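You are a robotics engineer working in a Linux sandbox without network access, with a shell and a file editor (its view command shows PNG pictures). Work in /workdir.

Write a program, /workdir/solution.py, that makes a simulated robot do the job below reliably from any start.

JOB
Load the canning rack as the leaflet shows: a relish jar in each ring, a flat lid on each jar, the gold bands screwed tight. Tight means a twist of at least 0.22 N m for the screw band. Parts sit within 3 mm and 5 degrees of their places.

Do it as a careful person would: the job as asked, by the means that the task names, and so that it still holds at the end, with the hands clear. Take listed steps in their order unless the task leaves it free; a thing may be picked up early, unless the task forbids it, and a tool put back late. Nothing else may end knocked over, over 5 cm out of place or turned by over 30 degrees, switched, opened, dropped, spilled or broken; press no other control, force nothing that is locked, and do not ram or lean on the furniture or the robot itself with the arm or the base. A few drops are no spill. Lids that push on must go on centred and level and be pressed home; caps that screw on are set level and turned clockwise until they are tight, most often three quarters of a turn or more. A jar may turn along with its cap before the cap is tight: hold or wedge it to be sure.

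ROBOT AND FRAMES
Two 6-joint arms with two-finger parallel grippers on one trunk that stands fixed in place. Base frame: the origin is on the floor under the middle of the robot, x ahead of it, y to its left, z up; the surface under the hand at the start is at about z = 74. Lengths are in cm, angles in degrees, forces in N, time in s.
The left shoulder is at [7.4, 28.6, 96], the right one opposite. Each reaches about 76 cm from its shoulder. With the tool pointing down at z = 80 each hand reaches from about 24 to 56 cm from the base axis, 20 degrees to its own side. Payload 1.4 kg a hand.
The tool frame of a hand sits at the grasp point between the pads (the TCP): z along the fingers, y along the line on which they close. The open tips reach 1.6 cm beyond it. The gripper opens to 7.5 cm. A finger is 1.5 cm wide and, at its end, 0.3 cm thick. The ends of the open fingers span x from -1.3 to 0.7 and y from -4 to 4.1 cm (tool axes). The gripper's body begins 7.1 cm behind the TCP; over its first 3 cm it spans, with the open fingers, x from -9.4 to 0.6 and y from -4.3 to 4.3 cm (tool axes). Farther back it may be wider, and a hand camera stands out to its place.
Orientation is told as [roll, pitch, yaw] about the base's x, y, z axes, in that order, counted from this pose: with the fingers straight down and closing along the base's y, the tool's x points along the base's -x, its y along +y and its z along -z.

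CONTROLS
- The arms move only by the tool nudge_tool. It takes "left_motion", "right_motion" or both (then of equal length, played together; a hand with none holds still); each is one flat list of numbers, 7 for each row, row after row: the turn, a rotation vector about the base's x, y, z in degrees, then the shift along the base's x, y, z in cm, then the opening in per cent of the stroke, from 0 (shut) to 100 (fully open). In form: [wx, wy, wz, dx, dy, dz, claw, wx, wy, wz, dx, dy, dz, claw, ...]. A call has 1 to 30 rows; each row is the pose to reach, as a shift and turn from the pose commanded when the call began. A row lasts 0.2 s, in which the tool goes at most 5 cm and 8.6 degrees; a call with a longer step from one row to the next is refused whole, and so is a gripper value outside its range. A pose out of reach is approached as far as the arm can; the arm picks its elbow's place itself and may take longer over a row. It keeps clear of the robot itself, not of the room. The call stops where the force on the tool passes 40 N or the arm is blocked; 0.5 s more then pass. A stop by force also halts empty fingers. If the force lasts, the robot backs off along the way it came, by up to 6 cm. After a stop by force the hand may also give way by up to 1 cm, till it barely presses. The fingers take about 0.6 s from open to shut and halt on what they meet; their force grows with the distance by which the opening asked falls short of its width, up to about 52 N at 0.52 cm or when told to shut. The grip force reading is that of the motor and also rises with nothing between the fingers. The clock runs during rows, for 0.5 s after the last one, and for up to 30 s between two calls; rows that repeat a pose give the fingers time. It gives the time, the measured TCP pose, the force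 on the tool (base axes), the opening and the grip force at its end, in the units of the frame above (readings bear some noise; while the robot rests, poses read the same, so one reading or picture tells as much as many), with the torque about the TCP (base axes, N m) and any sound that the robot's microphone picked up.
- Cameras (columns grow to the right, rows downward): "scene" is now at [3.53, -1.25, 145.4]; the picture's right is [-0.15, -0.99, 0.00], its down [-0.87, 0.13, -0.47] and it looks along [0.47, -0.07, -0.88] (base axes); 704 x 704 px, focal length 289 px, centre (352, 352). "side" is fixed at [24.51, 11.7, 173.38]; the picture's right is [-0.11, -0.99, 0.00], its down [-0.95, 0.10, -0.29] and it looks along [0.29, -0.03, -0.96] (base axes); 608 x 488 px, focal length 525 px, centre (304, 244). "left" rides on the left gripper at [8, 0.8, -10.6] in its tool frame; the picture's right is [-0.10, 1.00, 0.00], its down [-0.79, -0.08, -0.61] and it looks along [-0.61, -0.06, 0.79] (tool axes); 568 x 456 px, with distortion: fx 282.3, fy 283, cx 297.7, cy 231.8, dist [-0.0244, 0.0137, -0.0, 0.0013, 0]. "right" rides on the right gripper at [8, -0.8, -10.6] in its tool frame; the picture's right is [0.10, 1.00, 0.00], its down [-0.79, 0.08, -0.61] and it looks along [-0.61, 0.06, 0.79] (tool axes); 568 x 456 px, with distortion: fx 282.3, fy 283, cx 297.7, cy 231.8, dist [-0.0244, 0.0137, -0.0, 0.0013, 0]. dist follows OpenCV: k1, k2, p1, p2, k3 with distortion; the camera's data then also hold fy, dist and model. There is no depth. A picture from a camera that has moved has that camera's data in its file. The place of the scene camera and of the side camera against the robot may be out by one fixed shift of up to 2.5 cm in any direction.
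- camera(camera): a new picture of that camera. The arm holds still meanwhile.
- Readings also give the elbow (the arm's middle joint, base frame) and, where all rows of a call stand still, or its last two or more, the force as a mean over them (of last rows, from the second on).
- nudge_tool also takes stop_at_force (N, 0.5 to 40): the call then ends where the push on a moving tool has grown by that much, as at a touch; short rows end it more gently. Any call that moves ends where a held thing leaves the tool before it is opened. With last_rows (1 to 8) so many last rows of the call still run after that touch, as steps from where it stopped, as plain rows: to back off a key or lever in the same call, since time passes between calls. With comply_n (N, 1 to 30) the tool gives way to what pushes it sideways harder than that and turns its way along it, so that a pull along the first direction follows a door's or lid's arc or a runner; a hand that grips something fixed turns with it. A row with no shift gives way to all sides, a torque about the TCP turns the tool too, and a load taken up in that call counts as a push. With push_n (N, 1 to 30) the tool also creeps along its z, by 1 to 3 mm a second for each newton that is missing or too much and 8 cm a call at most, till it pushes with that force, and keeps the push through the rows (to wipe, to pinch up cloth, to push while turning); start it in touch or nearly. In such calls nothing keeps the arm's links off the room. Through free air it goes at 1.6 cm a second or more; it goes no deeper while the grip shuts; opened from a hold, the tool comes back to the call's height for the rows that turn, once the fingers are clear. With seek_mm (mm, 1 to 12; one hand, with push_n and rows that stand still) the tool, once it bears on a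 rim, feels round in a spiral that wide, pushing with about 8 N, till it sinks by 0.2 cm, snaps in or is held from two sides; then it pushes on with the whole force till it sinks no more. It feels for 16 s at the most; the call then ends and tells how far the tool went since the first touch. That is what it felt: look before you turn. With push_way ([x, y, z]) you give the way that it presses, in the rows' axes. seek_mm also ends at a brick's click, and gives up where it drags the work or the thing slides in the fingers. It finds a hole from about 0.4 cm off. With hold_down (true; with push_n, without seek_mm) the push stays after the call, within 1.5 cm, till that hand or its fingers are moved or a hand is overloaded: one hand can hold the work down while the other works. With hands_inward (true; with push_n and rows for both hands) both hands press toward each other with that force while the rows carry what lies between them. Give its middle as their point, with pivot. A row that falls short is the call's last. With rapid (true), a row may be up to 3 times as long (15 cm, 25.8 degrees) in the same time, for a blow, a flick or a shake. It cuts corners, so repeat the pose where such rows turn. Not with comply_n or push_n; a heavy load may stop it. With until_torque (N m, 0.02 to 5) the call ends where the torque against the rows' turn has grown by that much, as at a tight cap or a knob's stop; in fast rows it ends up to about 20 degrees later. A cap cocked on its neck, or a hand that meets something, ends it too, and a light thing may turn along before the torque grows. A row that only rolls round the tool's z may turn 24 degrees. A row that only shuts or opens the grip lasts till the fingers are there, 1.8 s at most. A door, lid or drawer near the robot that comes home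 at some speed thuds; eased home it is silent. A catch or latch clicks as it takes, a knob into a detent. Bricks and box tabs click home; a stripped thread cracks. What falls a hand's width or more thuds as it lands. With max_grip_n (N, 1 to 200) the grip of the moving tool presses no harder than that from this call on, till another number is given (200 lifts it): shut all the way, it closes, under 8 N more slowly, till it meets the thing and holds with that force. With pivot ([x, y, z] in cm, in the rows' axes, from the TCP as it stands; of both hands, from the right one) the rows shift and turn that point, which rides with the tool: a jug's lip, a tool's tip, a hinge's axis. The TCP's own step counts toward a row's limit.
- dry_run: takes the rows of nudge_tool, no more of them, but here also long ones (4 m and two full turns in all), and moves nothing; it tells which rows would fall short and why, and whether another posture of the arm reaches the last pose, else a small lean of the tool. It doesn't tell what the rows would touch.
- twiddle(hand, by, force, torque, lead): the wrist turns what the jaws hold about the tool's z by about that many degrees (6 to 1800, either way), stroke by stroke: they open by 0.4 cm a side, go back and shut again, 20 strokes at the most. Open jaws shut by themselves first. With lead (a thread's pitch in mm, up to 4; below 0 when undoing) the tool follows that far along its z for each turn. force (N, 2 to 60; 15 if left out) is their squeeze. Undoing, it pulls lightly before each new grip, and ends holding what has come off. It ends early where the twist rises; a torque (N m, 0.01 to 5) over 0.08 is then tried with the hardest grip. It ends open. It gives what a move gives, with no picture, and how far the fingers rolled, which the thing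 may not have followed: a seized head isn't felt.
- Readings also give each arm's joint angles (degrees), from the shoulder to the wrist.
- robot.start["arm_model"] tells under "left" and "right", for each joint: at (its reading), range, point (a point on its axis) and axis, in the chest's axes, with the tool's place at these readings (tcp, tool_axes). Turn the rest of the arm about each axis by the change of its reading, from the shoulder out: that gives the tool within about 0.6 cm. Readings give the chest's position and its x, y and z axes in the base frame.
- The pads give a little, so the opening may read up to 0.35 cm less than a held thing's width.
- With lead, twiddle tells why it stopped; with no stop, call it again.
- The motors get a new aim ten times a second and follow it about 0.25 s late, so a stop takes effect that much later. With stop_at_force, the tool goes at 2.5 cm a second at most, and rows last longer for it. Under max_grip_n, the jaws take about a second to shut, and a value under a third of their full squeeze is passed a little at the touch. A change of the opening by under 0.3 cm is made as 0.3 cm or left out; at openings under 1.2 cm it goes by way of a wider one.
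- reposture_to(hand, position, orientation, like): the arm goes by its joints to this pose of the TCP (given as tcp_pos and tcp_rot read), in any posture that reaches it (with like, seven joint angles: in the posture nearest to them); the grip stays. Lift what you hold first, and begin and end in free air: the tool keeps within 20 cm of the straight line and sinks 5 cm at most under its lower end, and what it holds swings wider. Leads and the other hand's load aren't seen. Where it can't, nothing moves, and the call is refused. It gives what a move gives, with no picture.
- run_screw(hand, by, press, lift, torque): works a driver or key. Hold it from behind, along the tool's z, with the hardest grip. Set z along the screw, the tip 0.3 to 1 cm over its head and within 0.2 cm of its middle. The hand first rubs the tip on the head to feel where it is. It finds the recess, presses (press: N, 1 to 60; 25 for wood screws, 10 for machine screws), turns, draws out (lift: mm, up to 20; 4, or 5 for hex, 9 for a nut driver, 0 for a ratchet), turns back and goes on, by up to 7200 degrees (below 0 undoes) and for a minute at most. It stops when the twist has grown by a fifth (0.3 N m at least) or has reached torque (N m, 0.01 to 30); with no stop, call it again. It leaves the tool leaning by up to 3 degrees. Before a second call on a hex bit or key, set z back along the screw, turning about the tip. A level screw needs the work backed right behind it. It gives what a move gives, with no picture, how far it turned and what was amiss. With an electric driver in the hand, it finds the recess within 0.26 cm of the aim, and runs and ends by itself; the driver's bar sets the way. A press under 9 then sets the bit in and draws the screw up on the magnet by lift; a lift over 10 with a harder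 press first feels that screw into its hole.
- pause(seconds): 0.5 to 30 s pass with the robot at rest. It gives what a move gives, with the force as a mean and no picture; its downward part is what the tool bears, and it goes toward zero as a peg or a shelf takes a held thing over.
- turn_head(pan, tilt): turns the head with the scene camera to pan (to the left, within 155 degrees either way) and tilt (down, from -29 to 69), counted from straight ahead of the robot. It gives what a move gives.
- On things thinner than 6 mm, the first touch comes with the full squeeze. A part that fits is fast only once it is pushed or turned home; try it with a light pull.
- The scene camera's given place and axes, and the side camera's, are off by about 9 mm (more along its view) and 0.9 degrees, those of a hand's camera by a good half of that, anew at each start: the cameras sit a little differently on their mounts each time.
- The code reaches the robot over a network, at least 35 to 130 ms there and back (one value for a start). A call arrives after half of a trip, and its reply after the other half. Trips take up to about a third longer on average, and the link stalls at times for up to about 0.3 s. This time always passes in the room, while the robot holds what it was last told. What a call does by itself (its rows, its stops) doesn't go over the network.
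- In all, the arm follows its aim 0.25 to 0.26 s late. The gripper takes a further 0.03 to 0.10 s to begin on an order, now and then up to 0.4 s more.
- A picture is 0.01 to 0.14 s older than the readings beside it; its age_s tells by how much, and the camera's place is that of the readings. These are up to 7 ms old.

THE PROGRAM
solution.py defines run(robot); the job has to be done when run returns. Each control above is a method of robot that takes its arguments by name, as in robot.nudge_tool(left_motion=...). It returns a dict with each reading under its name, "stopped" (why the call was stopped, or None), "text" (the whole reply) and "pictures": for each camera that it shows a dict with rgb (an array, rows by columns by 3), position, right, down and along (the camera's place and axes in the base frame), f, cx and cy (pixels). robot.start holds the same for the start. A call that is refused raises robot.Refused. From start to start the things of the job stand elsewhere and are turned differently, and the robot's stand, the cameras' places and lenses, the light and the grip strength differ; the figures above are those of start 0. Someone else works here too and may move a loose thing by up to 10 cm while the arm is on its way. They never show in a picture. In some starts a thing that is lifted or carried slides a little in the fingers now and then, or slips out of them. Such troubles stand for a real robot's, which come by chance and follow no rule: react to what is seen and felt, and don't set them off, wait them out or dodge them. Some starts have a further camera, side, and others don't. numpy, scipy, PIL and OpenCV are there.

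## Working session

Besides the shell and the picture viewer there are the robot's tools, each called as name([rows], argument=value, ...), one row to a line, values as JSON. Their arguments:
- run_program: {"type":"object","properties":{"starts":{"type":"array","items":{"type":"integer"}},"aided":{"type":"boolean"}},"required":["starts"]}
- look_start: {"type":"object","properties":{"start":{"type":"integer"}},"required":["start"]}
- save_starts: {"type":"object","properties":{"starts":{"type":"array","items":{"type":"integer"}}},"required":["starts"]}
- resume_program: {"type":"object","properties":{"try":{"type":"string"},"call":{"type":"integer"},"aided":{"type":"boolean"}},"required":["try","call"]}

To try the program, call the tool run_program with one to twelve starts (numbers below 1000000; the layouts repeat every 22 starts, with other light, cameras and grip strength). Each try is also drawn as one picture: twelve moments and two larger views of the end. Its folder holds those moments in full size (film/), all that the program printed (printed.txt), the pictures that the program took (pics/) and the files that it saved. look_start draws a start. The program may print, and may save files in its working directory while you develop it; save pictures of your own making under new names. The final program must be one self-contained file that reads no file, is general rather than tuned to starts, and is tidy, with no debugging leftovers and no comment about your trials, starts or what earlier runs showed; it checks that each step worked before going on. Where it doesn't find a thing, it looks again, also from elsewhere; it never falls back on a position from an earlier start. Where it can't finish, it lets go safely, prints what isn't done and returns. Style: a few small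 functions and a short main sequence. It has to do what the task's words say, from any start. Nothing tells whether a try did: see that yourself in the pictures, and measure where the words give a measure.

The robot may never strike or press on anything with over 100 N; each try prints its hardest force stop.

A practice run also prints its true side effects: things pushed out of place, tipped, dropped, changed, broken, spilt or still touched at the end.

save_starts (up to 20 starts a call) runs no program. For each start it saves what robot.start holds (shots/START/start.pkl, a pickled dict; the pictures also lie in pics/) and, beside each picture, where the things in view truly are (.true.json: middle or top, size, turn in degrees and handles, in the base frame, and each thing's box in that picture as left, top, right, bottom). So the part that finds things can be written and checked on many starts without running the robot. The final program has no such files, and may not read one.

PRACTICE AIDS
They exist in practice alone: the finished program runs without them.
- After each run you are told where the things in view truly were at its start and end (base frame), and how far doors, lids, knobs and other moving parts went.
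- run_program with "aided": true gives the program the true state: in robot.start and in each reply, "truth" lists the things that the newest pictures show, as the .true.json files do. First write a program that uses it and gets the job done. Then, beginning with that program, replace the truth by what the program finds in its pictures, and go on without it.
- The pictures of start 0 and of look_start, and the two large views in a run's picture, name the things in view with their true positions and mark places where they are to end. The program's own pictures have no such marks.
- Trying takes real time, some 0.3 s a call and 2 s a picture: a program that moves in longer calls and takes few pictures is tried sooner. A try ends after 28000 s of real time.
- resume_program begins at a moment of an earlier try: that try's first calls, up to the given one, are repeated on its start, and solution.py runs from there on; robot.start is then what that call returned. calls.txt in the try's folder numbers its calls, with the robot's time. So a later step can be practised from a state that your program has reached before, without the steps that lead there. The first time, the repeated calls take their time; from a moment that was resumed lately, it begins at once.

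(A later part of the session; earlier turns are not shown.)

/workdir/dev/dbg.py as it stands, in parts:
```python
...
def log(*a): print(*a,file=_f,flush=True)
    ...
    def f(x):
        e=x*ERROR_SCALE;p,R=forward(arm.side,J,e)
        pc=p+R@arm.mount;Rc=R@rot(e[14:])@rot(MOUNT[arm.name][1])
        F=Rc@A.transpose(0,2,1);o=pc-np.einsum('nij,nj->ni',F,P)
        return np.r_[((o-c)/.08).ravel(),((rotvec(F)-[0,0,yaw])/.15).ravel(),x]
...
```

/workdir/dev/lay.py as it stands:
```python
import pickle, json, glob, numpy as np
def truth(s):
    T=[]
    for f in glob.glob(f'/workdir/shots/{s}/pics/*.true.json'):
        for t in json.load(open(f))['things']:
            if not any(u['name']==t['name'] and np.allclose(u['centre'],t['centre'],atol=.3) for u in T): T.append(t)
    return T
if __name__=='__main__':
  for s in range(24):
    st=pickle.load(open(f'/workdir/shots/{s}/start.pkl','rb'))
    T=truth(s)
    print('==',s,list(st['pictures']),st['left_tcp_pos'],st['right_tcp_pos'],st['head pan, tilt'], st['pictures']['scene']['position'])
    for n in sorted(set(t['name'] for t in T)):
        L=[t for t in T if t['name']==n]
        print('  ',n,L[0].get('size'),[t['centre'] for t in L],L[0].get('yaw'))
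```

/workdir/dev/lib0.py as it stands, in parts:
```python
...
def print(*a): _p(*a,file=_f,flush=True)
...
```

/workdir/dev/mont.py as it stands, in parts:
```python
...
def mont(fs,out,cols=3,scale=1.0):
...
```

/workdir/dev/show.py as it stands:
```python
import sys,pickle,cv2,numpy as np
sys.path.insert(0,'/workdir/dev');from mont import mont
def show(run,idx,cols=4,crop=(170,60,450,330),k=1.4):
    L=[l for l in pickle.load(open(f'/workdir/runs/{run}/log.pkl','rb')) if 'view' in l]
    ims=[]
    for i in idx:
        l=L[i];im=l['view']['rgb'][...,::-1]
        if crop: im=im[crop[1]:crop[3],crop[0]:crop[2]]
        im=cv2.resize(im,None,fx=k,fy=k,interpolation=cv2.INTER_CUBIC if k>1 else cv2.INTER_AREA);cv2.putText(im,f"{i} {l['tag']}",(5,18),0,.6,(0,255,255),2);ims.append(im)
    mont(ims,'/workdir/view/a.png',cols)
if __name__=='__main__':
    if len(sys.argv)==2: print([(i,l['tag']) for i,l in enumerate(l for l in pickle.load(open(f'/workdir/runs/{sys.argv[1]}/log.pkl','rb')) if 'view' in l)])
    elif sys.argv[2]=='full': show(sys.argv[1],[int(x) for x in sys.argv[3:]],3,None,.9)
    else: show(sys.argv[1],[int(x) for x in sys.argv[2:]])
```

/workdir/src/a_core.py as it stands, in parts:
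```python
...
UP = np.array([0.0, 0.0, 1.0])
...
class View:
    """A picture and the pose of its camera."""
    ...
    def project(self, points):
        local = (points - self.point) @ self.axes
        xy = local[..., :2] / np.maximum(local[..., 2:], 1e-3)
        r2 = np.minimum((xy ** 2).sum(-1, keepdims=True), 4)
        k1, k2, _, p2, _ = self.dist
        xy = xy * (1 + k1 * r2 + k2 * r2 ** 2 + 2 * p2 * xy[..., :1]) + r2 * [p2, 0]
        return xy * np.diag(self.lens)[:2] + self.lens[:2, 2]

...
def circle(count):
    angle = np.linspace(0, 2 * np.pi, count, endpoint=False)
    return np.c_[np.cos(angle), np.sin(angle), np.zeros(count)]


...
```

```bash
cd /workdir && python dev/plan_view.py
```

```text
0 -138.0 jars [np.float64(39.3), np.float64(49.1), np.float64(59.9), np.float64(72.9)] bands [np.float64(27.2), np.float64(36.0), np.float64(43.7), np.float64(49.4)] lids [np.float64(25.1), np.float64(27.0), np.float64(33.7), np.float64(35.1)]
1 -88.0 jars [np.float64(26.6), np.float64(38.7), np.float64(47.8), np.float64(50.9)] bands [np.float64(42.5), np.float64(42.5), np.float64(54.1), np.float64(59.8)] lids [np.float64(21.8), np.float64(28.5), np.float64(28.5), np.float64(33.9)]
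2 -89.0 jars [np.float64(35.7), np.float64(38.4), np.float64(39.5), np.float64(50.0)] bands [np.float64(42.6), np.float64(44.9), np.float64(54.4), np.float64(57.1)] lids [np.float64(24.2), np.float64(28.1), np.float64(32.3), np.float64(35.3)]
3 -90.0 jars [np.float64(19.4), np.float64(37.7), np.float64(52.0), np.float64(61.9)] bands [np.float64(33.8), np.float64(38.5), np.float64(44.2), np.float64(48.7)] lids [np.float64(15.9), np.float64(21.3), np.float64(23.6), np.float64(27.6)]
4 -90.0 jars [np.float64(28.1), np.float64(29.7), np.float64(44.4), np.float64(51.3)] bands [np.float64(42.2), np.float64(52.1), np.float64(55.9), np.float64(60.2)] lids [np.float64(20.7), np.float64(26.6), np.float64(28.0), np.float64(32.6)]
5 -142.0 jars [np.float64(41.9), np.float64(61.6), np.float64(61.7), np.float64(72.3)] bands [np.float64(34.7), np.float64(39.2), np.float64(42.2), np.float64(53.5)] lids [np.float64(22.4), np.float64(23.0), np.float64(31.0), np.float64(31.4)]
6 -121.0 jars [np.float64(54.7), np.float64(57.7), np.float64(67.0), np.float64(72.2)] bands [np.float64(22.2), np.float64(37.0), np.float64(40.5), np.float64(57.1)] lids [np.float64(18.6), np.float64(19.8), np.float64(27.2), np.float64(28.0)]
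7 -90.0 jars [np.float64(21.3), np.float64(45.2), np.float64(50.4), np.float64(55.3)] bands [np.float64(40.9), np.float64(48.0), np.float64(48.8), np.float64(59.9)] lids [np.float64(23.4), np.float64(28.4), np.float64(31.1), np.float64(35.1)]
8 -136.0 jars [np.float64(36.6), np.float64(48.8), np.float64(60.0), np.float64(70.3)] bands [np.float64(28.4), np.float64(33.2), np.float64(43.0), np.float64(57.1)] lids [np.float64(28.3), np.float64(28.6), np.float64(36.2), np.float64(37.1)]
9 -87.0 jars [np.float64(25.7), np.float64(37.1), np.float64(47.5), np.float64(51.4)] bands [np.float64(50.2), np.float64(57.8), np.float64(58.6), np.float64(60.6)] lids [np.float64(24.6), np.float64(28.9), np.float64(32.5), np.float64(35.9)]
10 -144.0 jars [np.float64(53.6), np.float64(63.2), np.float64(71.4), np.float64(73.9)] bands [np.float64(28.7), np.float64(34.9), np.float64(37.5), np.float64(45.0)] lids [np.float64(28.0), np.float64(29.7), np.float64(36.6), np.float64(37.9)]
11 -129.0 jars [np.float64(52.9), np.float64(60.5), np.float64(64.2), np.float64(72.3)] bands [np.float64(31.2), np.float64(35.6), np.float64(41.5), np.float64(47.2)] lids [np.float64(19.4), np.float64(21.9), np.float64(28.0), np.float64(29.8)]
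12 58.0 jars [np.float64(47.8), np.float64(53.6), np.float64(55.7), np.float64(76.2)] bands [np.float64(24.7), np.float64(36.0), np.float64(47.0), np.float64(50.4)] lids [np.float64(24.4), np.float64(24.6), np.float64(33.0), np.float64(33.1)]
13 -3.0 jars [np.float64(29.6), np.float64(30.1), np.float64(38.6), np.float64(47.5)] bands [np.float64(43.8), np.float64(45.0), np.float64(57.2), np.float64(57.8)] lids [np.float64(20.7), np.float64(26.7), np.float64(27.8), np.float64(32.6)]
14 -90.0 jars [np.float64(30.9), np.float64(32.7), np.float64(45.3), np.float64(48.7)] bands [np.float64(38.5), np.float64(43.8), np.float64(45.8), np.float64(53.4)] lids [np.float64(24.6), np.float64(26.0), np.float64(33.0), np.float64(34.1)]
15 135.0 jars [np.float64(45.4), np.float64(60.6), np.float64(69.0), np.float64(69.8)] bands [np.float64(30.2), np.float64(34.3), np.float64(41.8), np.float64(45.0)] lids [np.float64(18.3), np.float64(21.7), np.float64(26.7), np.float64(29.2)]
16 -59.0 jars [np.float64(51.4), np.float64(59.4), np.float64(73.6), np.float64(74.0)] bands [np.float64(30.7), np.float64(33.6), np.float64(39.3), np.float64(44.8)] lids [np.float64(26.4), np.float64(26.7), np.float64(34.9), np.float64(35.2)]
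17 -135.0 jars [np.float64(44.4), np.float64(54.5), np.float64(57.9), np.float64(71.1)] bands [np.float64(27.6), np.float64(30.0), np.float64(38.1), np.float64(45.7)] lids [np.float64(23.3), np.float64(23.6), np.float64(31.9), np.float64(32.1)]
18 -87.0 jars [np.float64(25.2), np.float64(27.5), np.float64(34.1), np.float64(56.5)] bands [np.float64(36.6), np.float64(48.9), np.float64(57.8), np.float64(59.3)] lids [np.float64(28.4), np.float64(28.5), np.float64(36.7), np.float64(36.9)]
19 -136.0 jars [np.float64(46.3), np.float64(56.0), np.float64(63.2), np.float64(67.2)] bands [np.float64(34.1), np.float64(35.1), np.float64(39.6), np.float64(44.4)] lids [np.float64(19.7), np.float64(19.9), np.float64(28.2), np.float64(28.3)]
20 -135.0 jars [np.float64(40.1), np.float64(47.6), np.float64(60.8), np.float64(70.7)] bands [np.float64(36.5), np.float64(38.7), np.float64(49.0), np.float64(68.2)] lids [np.float64(31.5), np.float64(34.9), np.float64(36.7), np.float64(42.5)]
21 -9.0 jars [np.float64(28.0), np.float64(40.0), np.float64(45.6), np.float64(48.9)] bands [np.float64(44.3), np.float64(48.8), np.float64(49.4), np.float64(65.9)] lids [np.float64(27.3), np.float64(33.8), np.float64(33.9), np.float64(39.4)]
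```

View /workdir/view/a.png

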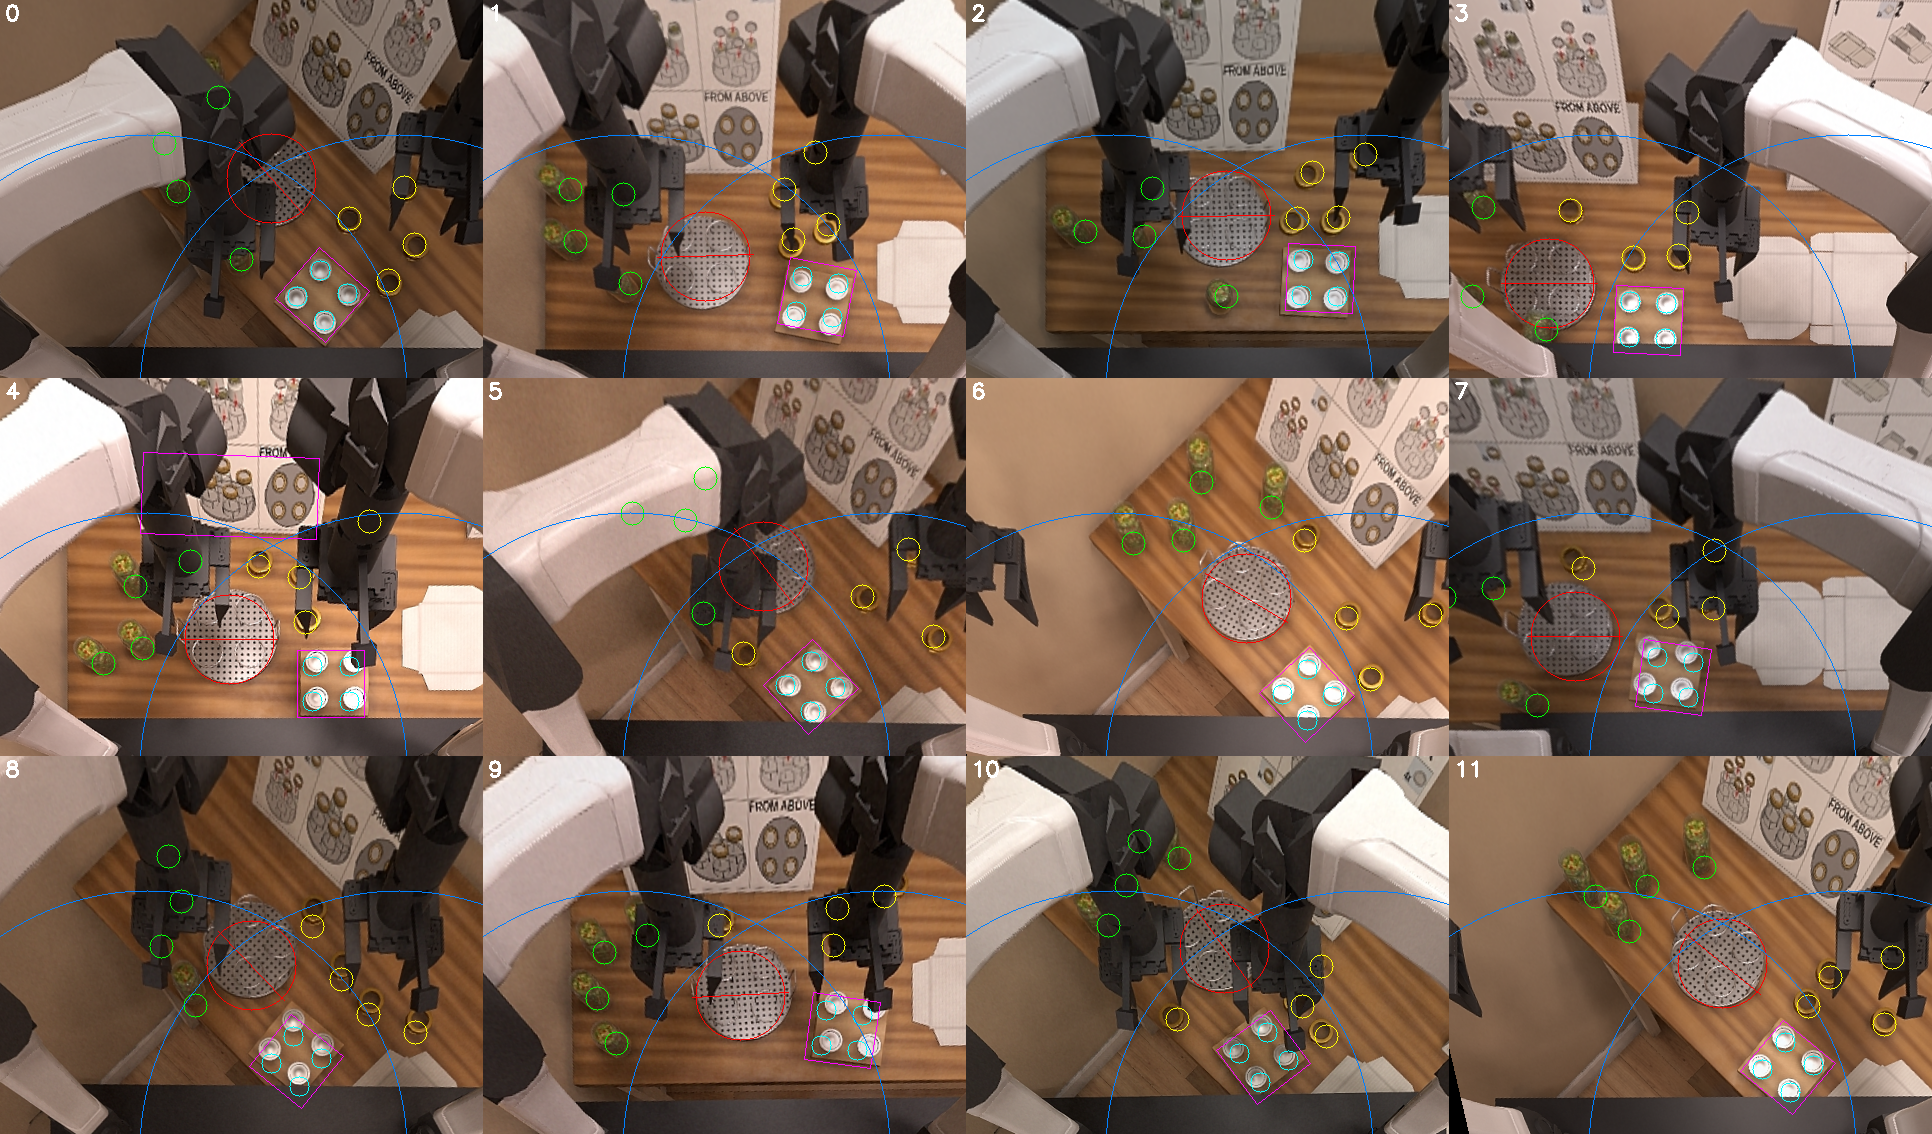

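View /workdir/view/b.png

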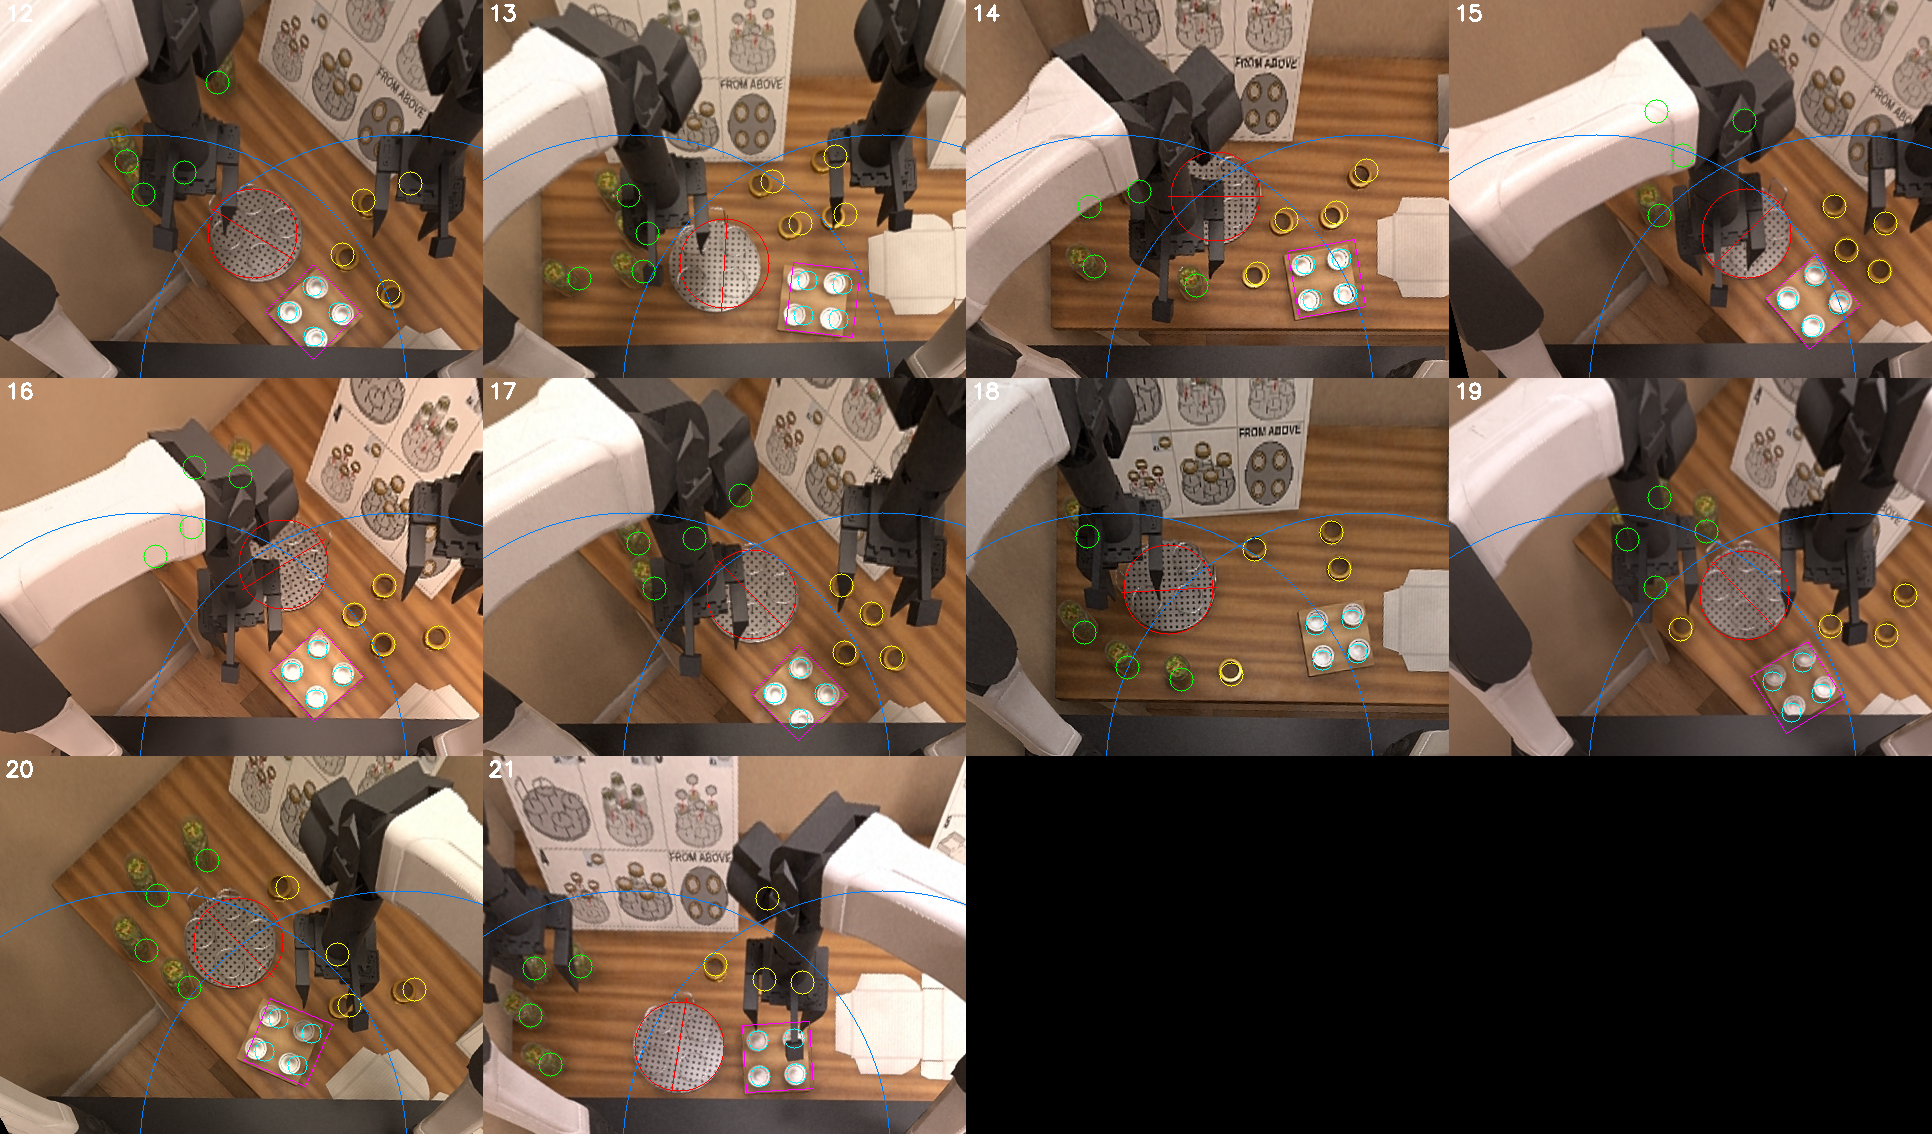

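```bash
cd /workdir && python dev/show.py 014_start1; python dev/show.py 014_start1 full 0 1 2 3 4 8
```

```text
[(0, 'cal'), (1, 'cal'), (2, 'cal'), (3, 'cal'), (4, 'cal'), (5, 'cal'), (6, 'cal'), (7, 'cal'), (8, 'cal'), (9, 'cal'), (10, 'b near'), (11, 'b at'), (12, 'b shut'), (13, 'a near'), (14, 'a at'), (15, 'scene'), (16, 'side'), (17, 'a shut'), (18, 'turn'), (19, 'turn'), (20, 'turn'), (21, 'turn'), (22, 'turn'), (23, 'turn'), (24, 'turn'), (25, 'turn')]
```

View /workdir/view/a.png

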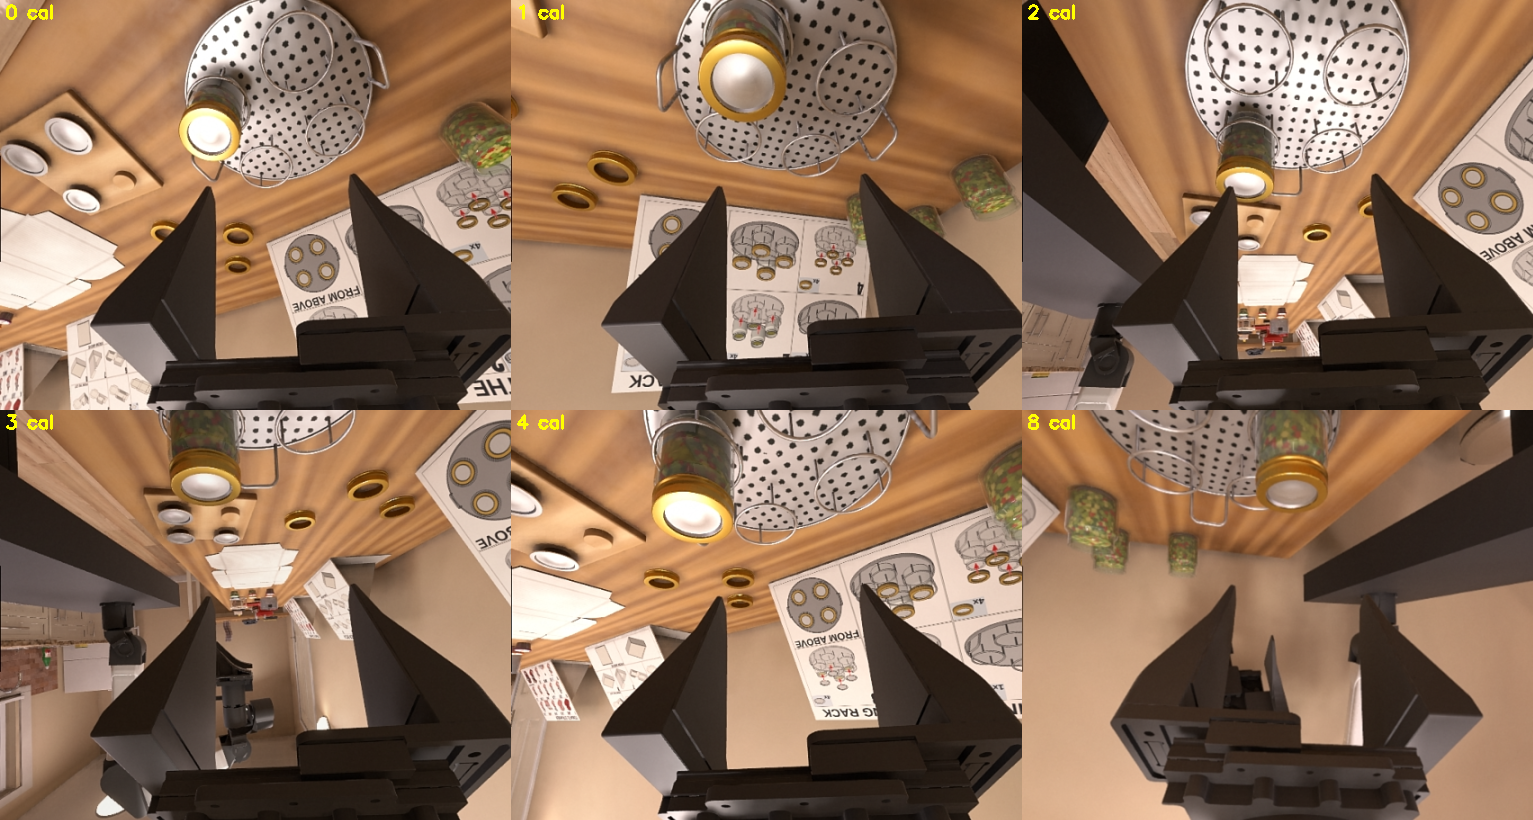

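```bash
cd /workdir && for r in 008 009 010; do python dev/show.py ${r}_start1; done
```

```text
[(0, 'hover'), (1, 'hover2'), (2, 'at'), (3, 'shut'), (4, 'lift'), (5, 'over2'), (6, 'over'), (7, 'over'), (8, 'down'), (9, 'open'), (10, 'up'), (11, 'hover'), (12, 'hover2'), (13, 'at'), (14, 'shut'), (15, 'lift'), (16, 'over2'), (17, 'over'), (18, 'over'), (19, 'down'), (20, 'open'), (21, 'up'), (22, 'hover'), (23, 'hover2'), (24, 'at'), (25, 'shut'), (26, 'lift'), (27, 'over2'), (28, 'over'), (29, 'over'), (30, 'down'), (31, 'turn'), (32, 'turn'), (33, 'turn'), (34, 'turn'), (35, 'turn'), (36, 'turn')]
[(0, 'over'), (1, 'over'), (2, 'over'), (3, 'over'), (4, 'down'), (5, 'down'), (6, 'down'), (7, 'down'), (8, 'turn'), (9, 'turn'), (10, 'turn'), (11, 'turn'), (12, 'turn'), (13, 'turn'), (14, 'turn'), (15, 'turn')]
[(0, 'open'), (1, 'shut'), (2, 'turn'), (3, 'turn'), (4, 'turn'), (5, 'turn'), (6, 'turn'), (7, 'turn'), (8, 'turn'), (9, 'turn'), (10, 'open'), (11, 'shut'), (12, 'turn'), (13, 'turn'), (14, 'turn'), (15, 'turn'), (16, 'turn'), (17, 'turn'), (18, 'turn'), (19, 'turn'), (20, 'open'), (21, 'shut'), (22, 'turn'), (23, 'turn'), (24, 'turn'), (25, 'turn'), (26, 'turn'), (27, 'turn'), (28, 'turn'), (29, 'turn')]
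```

```bash
cd /workdir && python -c "
import sys;sys.path.insert(0,'dev');from show import show
show('008_start1',[0,1,2,4,5,6,10,11,12,15,16,17,21,23,26,27],4,(140,0,460,300),1.5)"
```

```text
(no output)
```

View /workdir/view/a.png

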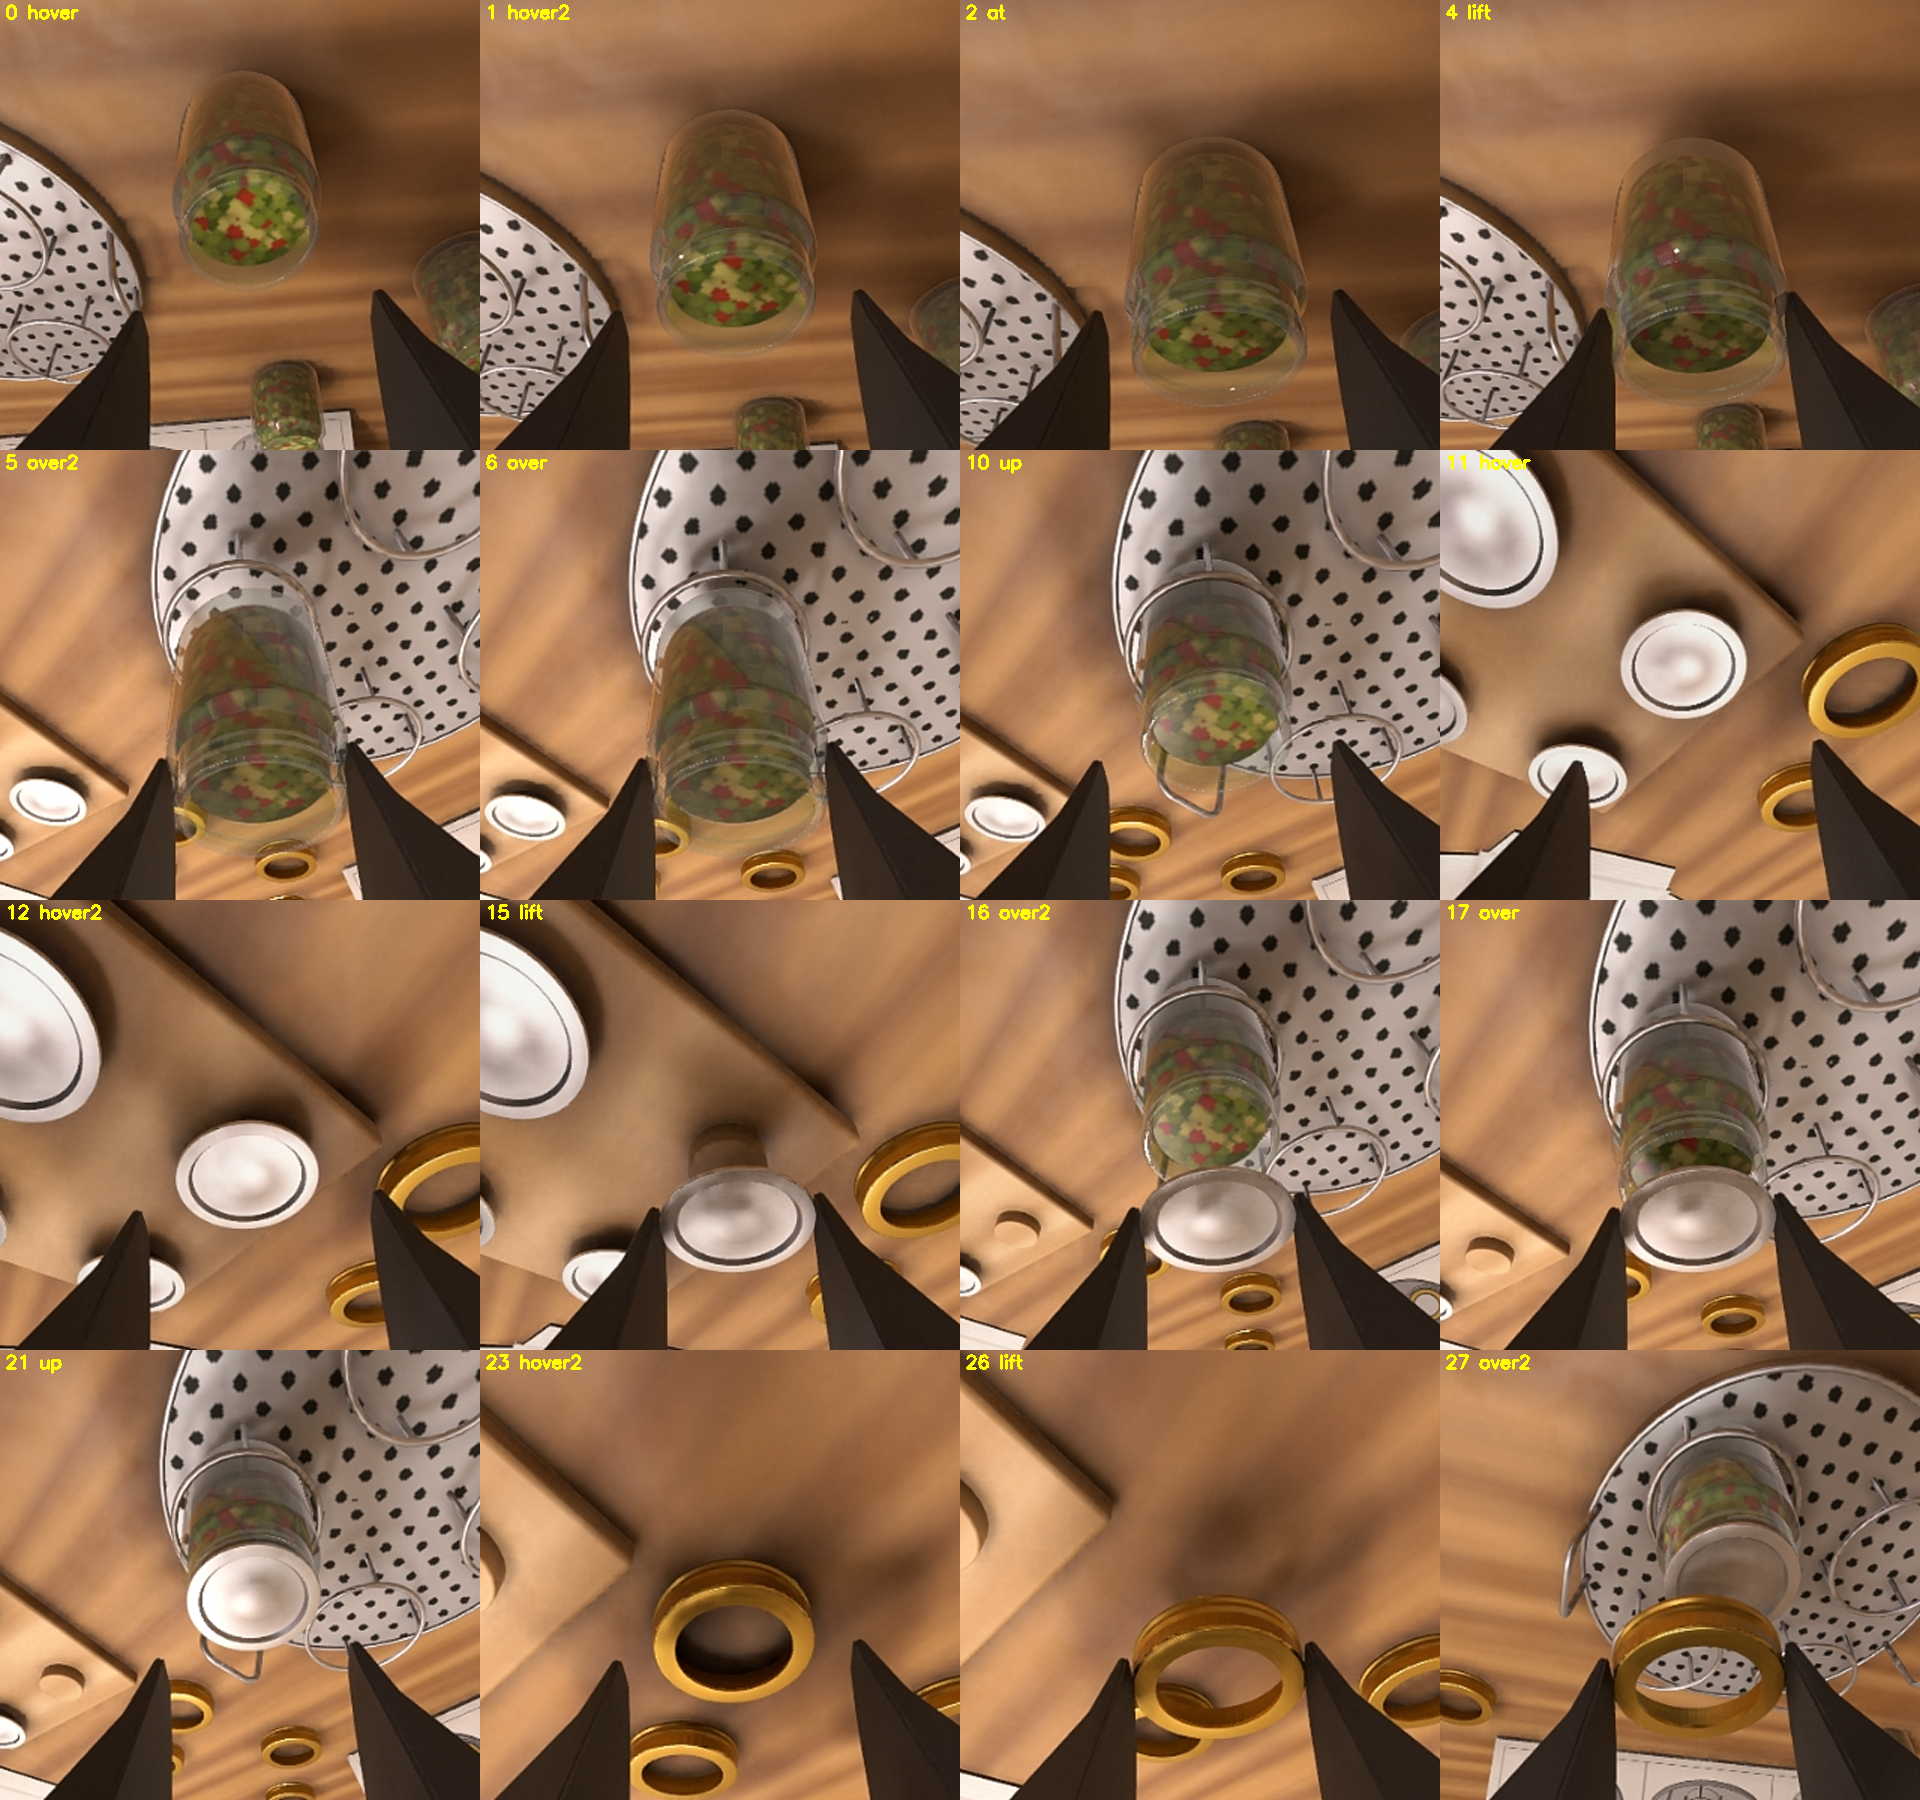

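```bash
cd /workdir && cat > dev/data.py <<'EOF'
import sys,pickle,glob,cv2,numpy as np
sys.path.insert(0,'/workdir/dev')
from mont import mont
from lay import truth
np.set_printoptions(precision=2,suppress=True,linewidth=200)
def src(*names):
    g={}
    exec('\n'.join(open(f).read() for f in sorted(glob.glob('/workdir/src/*.py')) if not names or f.split('/')[-1][0] in names),g)
    return g
def views(run,View):
    out=[]
    for l in pickle.load(open(f'/workdir/runs/{run}/log.pkl','rb')):
        if 'view' in l:
            v=View.__new__(View);v.__dict__.update(l['view'])
            if not isinstance(v.rgb,np.ndarray): v.rgb=cv2.imdecode(np.frombuffer(v.rgb,np.uint8),1)
            v.rgb=v.rgb.astype(np.float32);l=dict(l,view=v);out.append(l)
    return out
EOF
cat dev/mont.py
cat > dev/t6.py <<'EOF'
from data import *
globals().update(src('a'))
L=views('008_start1',View)
ims=[]
def feats(rgb):
    r,g,b=np.log(cv2.GaussianBlur(rgb,(0,0),.7)+8).transpose(2,0,1)
    t=g-.61*r-.39*b;t-=np.median(t[rgb.max(2)>70])
    return t,g-r,g-b
S=[(L[i]['view'].rgb[0:300,140:460],) for i in (1,5,16,23,27)]
for s in (7,4,6):
    S.append((cv2.resize(pickle.load(open(f'/workdir/shots/{s}/start.pkl','rb'))['pictures']['scene']['rgb'].astype(np.float32)[170:470,130:450],None,fx=1,fy=1),))
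for (rgb,) in S:
    t,u,v=feats(rgb)
    ims+=[rgb[...,::-1].astype(np.uint8)]+[cv2.applyColorMap(np.clip(x*255,0,255).astype(np.uint8),cv2.COLORMAP_TURBO) for x in (t*1.25+.5,u+.7,v*.6+.1)]
mont([cv2.resize(i,None,fx=.75,fy=.75,interpolation=cv2.INTER_AREA) for i in ims],'/workdir/view/a.png',8)
EOF
cd dev && python t6.py
```

```text
import sys,cv2,numpy as np
def mont(fs,out,cols=3,scale=1.0):
    ims=[cv2.imread(f) if isinstance(f,str) else f for f in fs]
    h=max(i.shape[0] for i in ims);w=max(i.shape[1] for i in ims)
    ims=[cv2.copyMakeBorder(i,0,h-i.shape[0],0,w-i.shape[1],cv2.BORDER_CONSTANT) for i in ims]
    for i,f in zip(ims,fs):
        if isinstance(f,str): cv2.putText(i,f.split('/')[-1][:-4],(5,18),0,.6,(0,255,255),2)
    while len(ims)%cols: ims.append(np.zeros_like(ims[0]))
    m=np.vstack([np.hstack(ims[i:i+cols]) for i in range(0,len(ims),cols)])
    if scale!=1: m=cv2.resize(m,None,fx=scale,fy=scale,interpolation=cv2.INTER_AREA if scale<1 else cv2.INTER_CUBIC)
    cv2.imwrite(out,m)
if __name__=='__main__': mont(sys.argv[3:],'/workdir/view/a.png',int(sys.argv[1]),float(sys.argv[2]))
```

View /workdir/view/a.png

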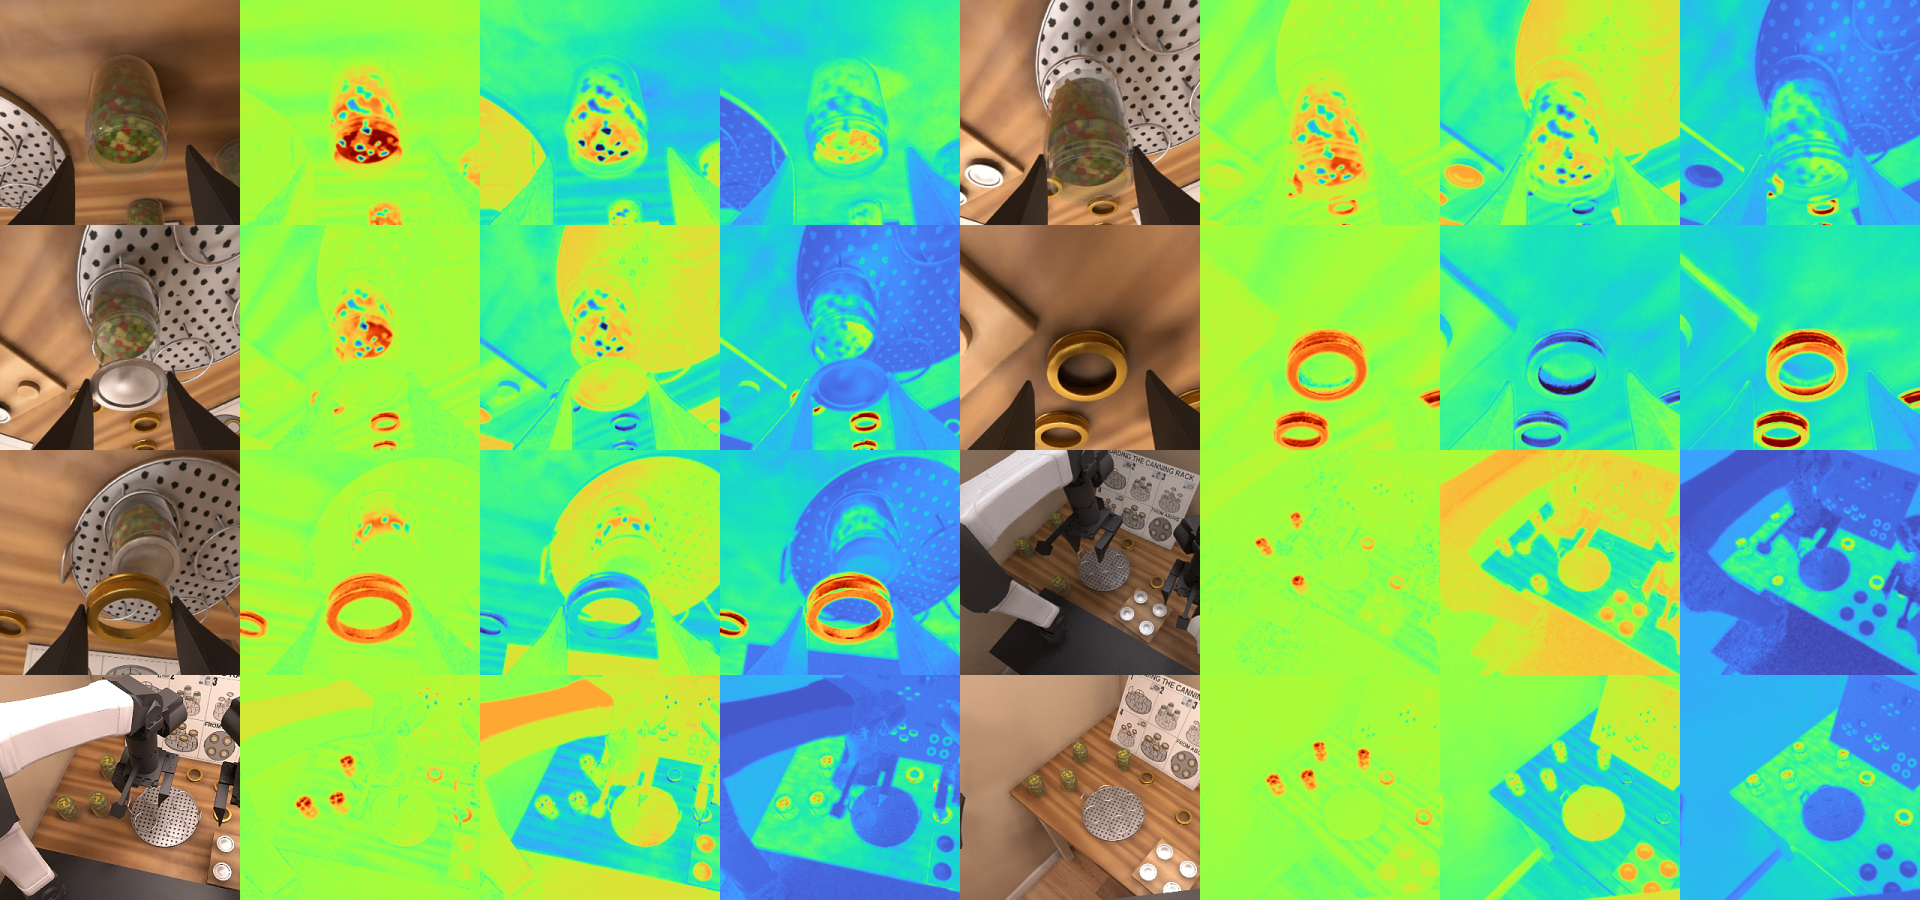

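```bash
cd /workdir/dev && cat > t7.py <<'EOF'
from data import *
globals().update(src('a'))
L=views('008_start1',View)
def draw(i,name,circs,k=4,half=85):
    l=L[i];v=l['view'];T=[t for t in l['truth'] if t['name']==name];t=min(T,key=lambda t:np.linalg.norm(t['centre']-v.tool[0]))
    c=np.array(t['centre']);b=c-UP*t['size'][2]/2
    u=v.project(c).astype(int);im=cv2.copyMakeBorder(v.rgb[...,::-1],half,half,half,half,0)[u[1]:u[1]+2*half,u[0]:u[0]+2*half]
    im=cv2.resize(np.clip(im*1.3,0,255).astype(np.uint8),None,fx=k*.7,fy=k*.7,interpolation=cv2.INTER_CUBIC)
    for (r,z),col in zip(circs,[(255,255,0),(255,0,255),(0,255,255),(255,255,255),(255,0,0)]):
        for p in (v.project(b+circle(36)*r+UP*z)-u+half+.5)*k*.7: cv2.circle(im,tuple(p.astype(int)),1,col,-1)
    print(i,name,t['centre'],t['size'],t['tilt'])
    return im
J=[(2.55,.4),(2.55,5.2),(2.2,6.6),(2.5,7.8)];D=[(2.55,.3),(2.1,.3)];B=[(2.9,0),(2.85,1.4),(2.1,1.4)]
mont([draw(i,'relish jar',J,half=100,k=3.4) for i in (0,1,2,16)]+[draw(i,'flat lid',D,half=65,k=5.2) for i in (11,12,21,27)]+[draw(i,'screw band',B,half=65,k=5.2) for i in (22,23,26,27)],'/workdir/view/a.png',4)
# colour casts
for cam in ('scene','left'):
  R=[]
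  for s in range(40):
    rgb=pickle.load(open(f'/workdir/shots/{s}/start.pkl','rb'))['pictures'][cam]['rgb'].astype(np.float32)
    r,g,b=np.log(cv2.GaussianBlur(rgb,(0,0),1)+8).transpose(2,0,1);m=(rgb.max(2)>70)&(rgb.max(2)<245)
    R.append([np.median((g-.61*r-.39*b)[m]),*np.percentile((r-g)[m],[3,90]),*np.percentile((r-b)[m],[3,90]),np.percentile(rgb[...,0],90)])
  print(cam,np.percentile(R,[0,10,50,90,100],axis=0))
EOF
python t7.py
```

```text
0 relish jar [32.6, 30.0, 77.9] [5.9, 5.9, 7.8] 0
1 relish jar [32.6, 30.0, 77.9] [5.9, 5.9, 7.8] 0
2 relish jar [32.6, 30.0, 77.9] [5.9, 5.9, 7.8] 0
16 relish jar [34.4, 7.0, 78.7] [5.9, 5.9, 7.8] 0
11 flat lid [34.1, -11.1, 76.4] [5.1, 5.1, 0.3] 0
12 flat lid [34.1, -11.1, 76.4] [5.1, 5.1, 0.3] 0
21 flat lid [34.3, 7.1, 82.6] [5.1, 5.1, 0.3] 0
27 flat lid [33.6, 8.1, 82.6] [5.1, 5.1, 0.3] 0
22 screw band [43.0, -9.0, 74.7] [5.8, 5.8, 1.4] 0
23 screw band [43.0, -9.0, 74.7] [5.8, 5.8, 1.4] 0
26 screw band [43.5, -9.4, 78.1] [5.8, 5.8, 1.4] 2
27 screw band [34.8, 7.0, 86.3] [5.8, 5.8, 1.4] 1
scene [[ -0.07   0.02   0.25   0.03   0.5  141.  ]
 [ -0.06   0.06   0.28   0.07   0.55 156.8 ]
 [ -0.05   0.09   0.34   0.11   0.7  183.  ]
 [ -0.03   0.12   0.37   0.18   0.78 218.4 ]
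 [ -0.02   0.17   0.4    0.24   0.84 234.  ]]
left [[ -0.11  -0.02   0.34  -0.05   0.72 144.  ]
 [ -0.07   0.05   0.35   0.06   0.78 168.  ]
 [ -0.05   0.09   0.4    0.15   0.89 186.5 ]
 [ -0.03   0.13   0.43   0.21   0.94 207.  ]
 [ -0.02   0.18   0.49   0.23   1.   253.  ]]
```

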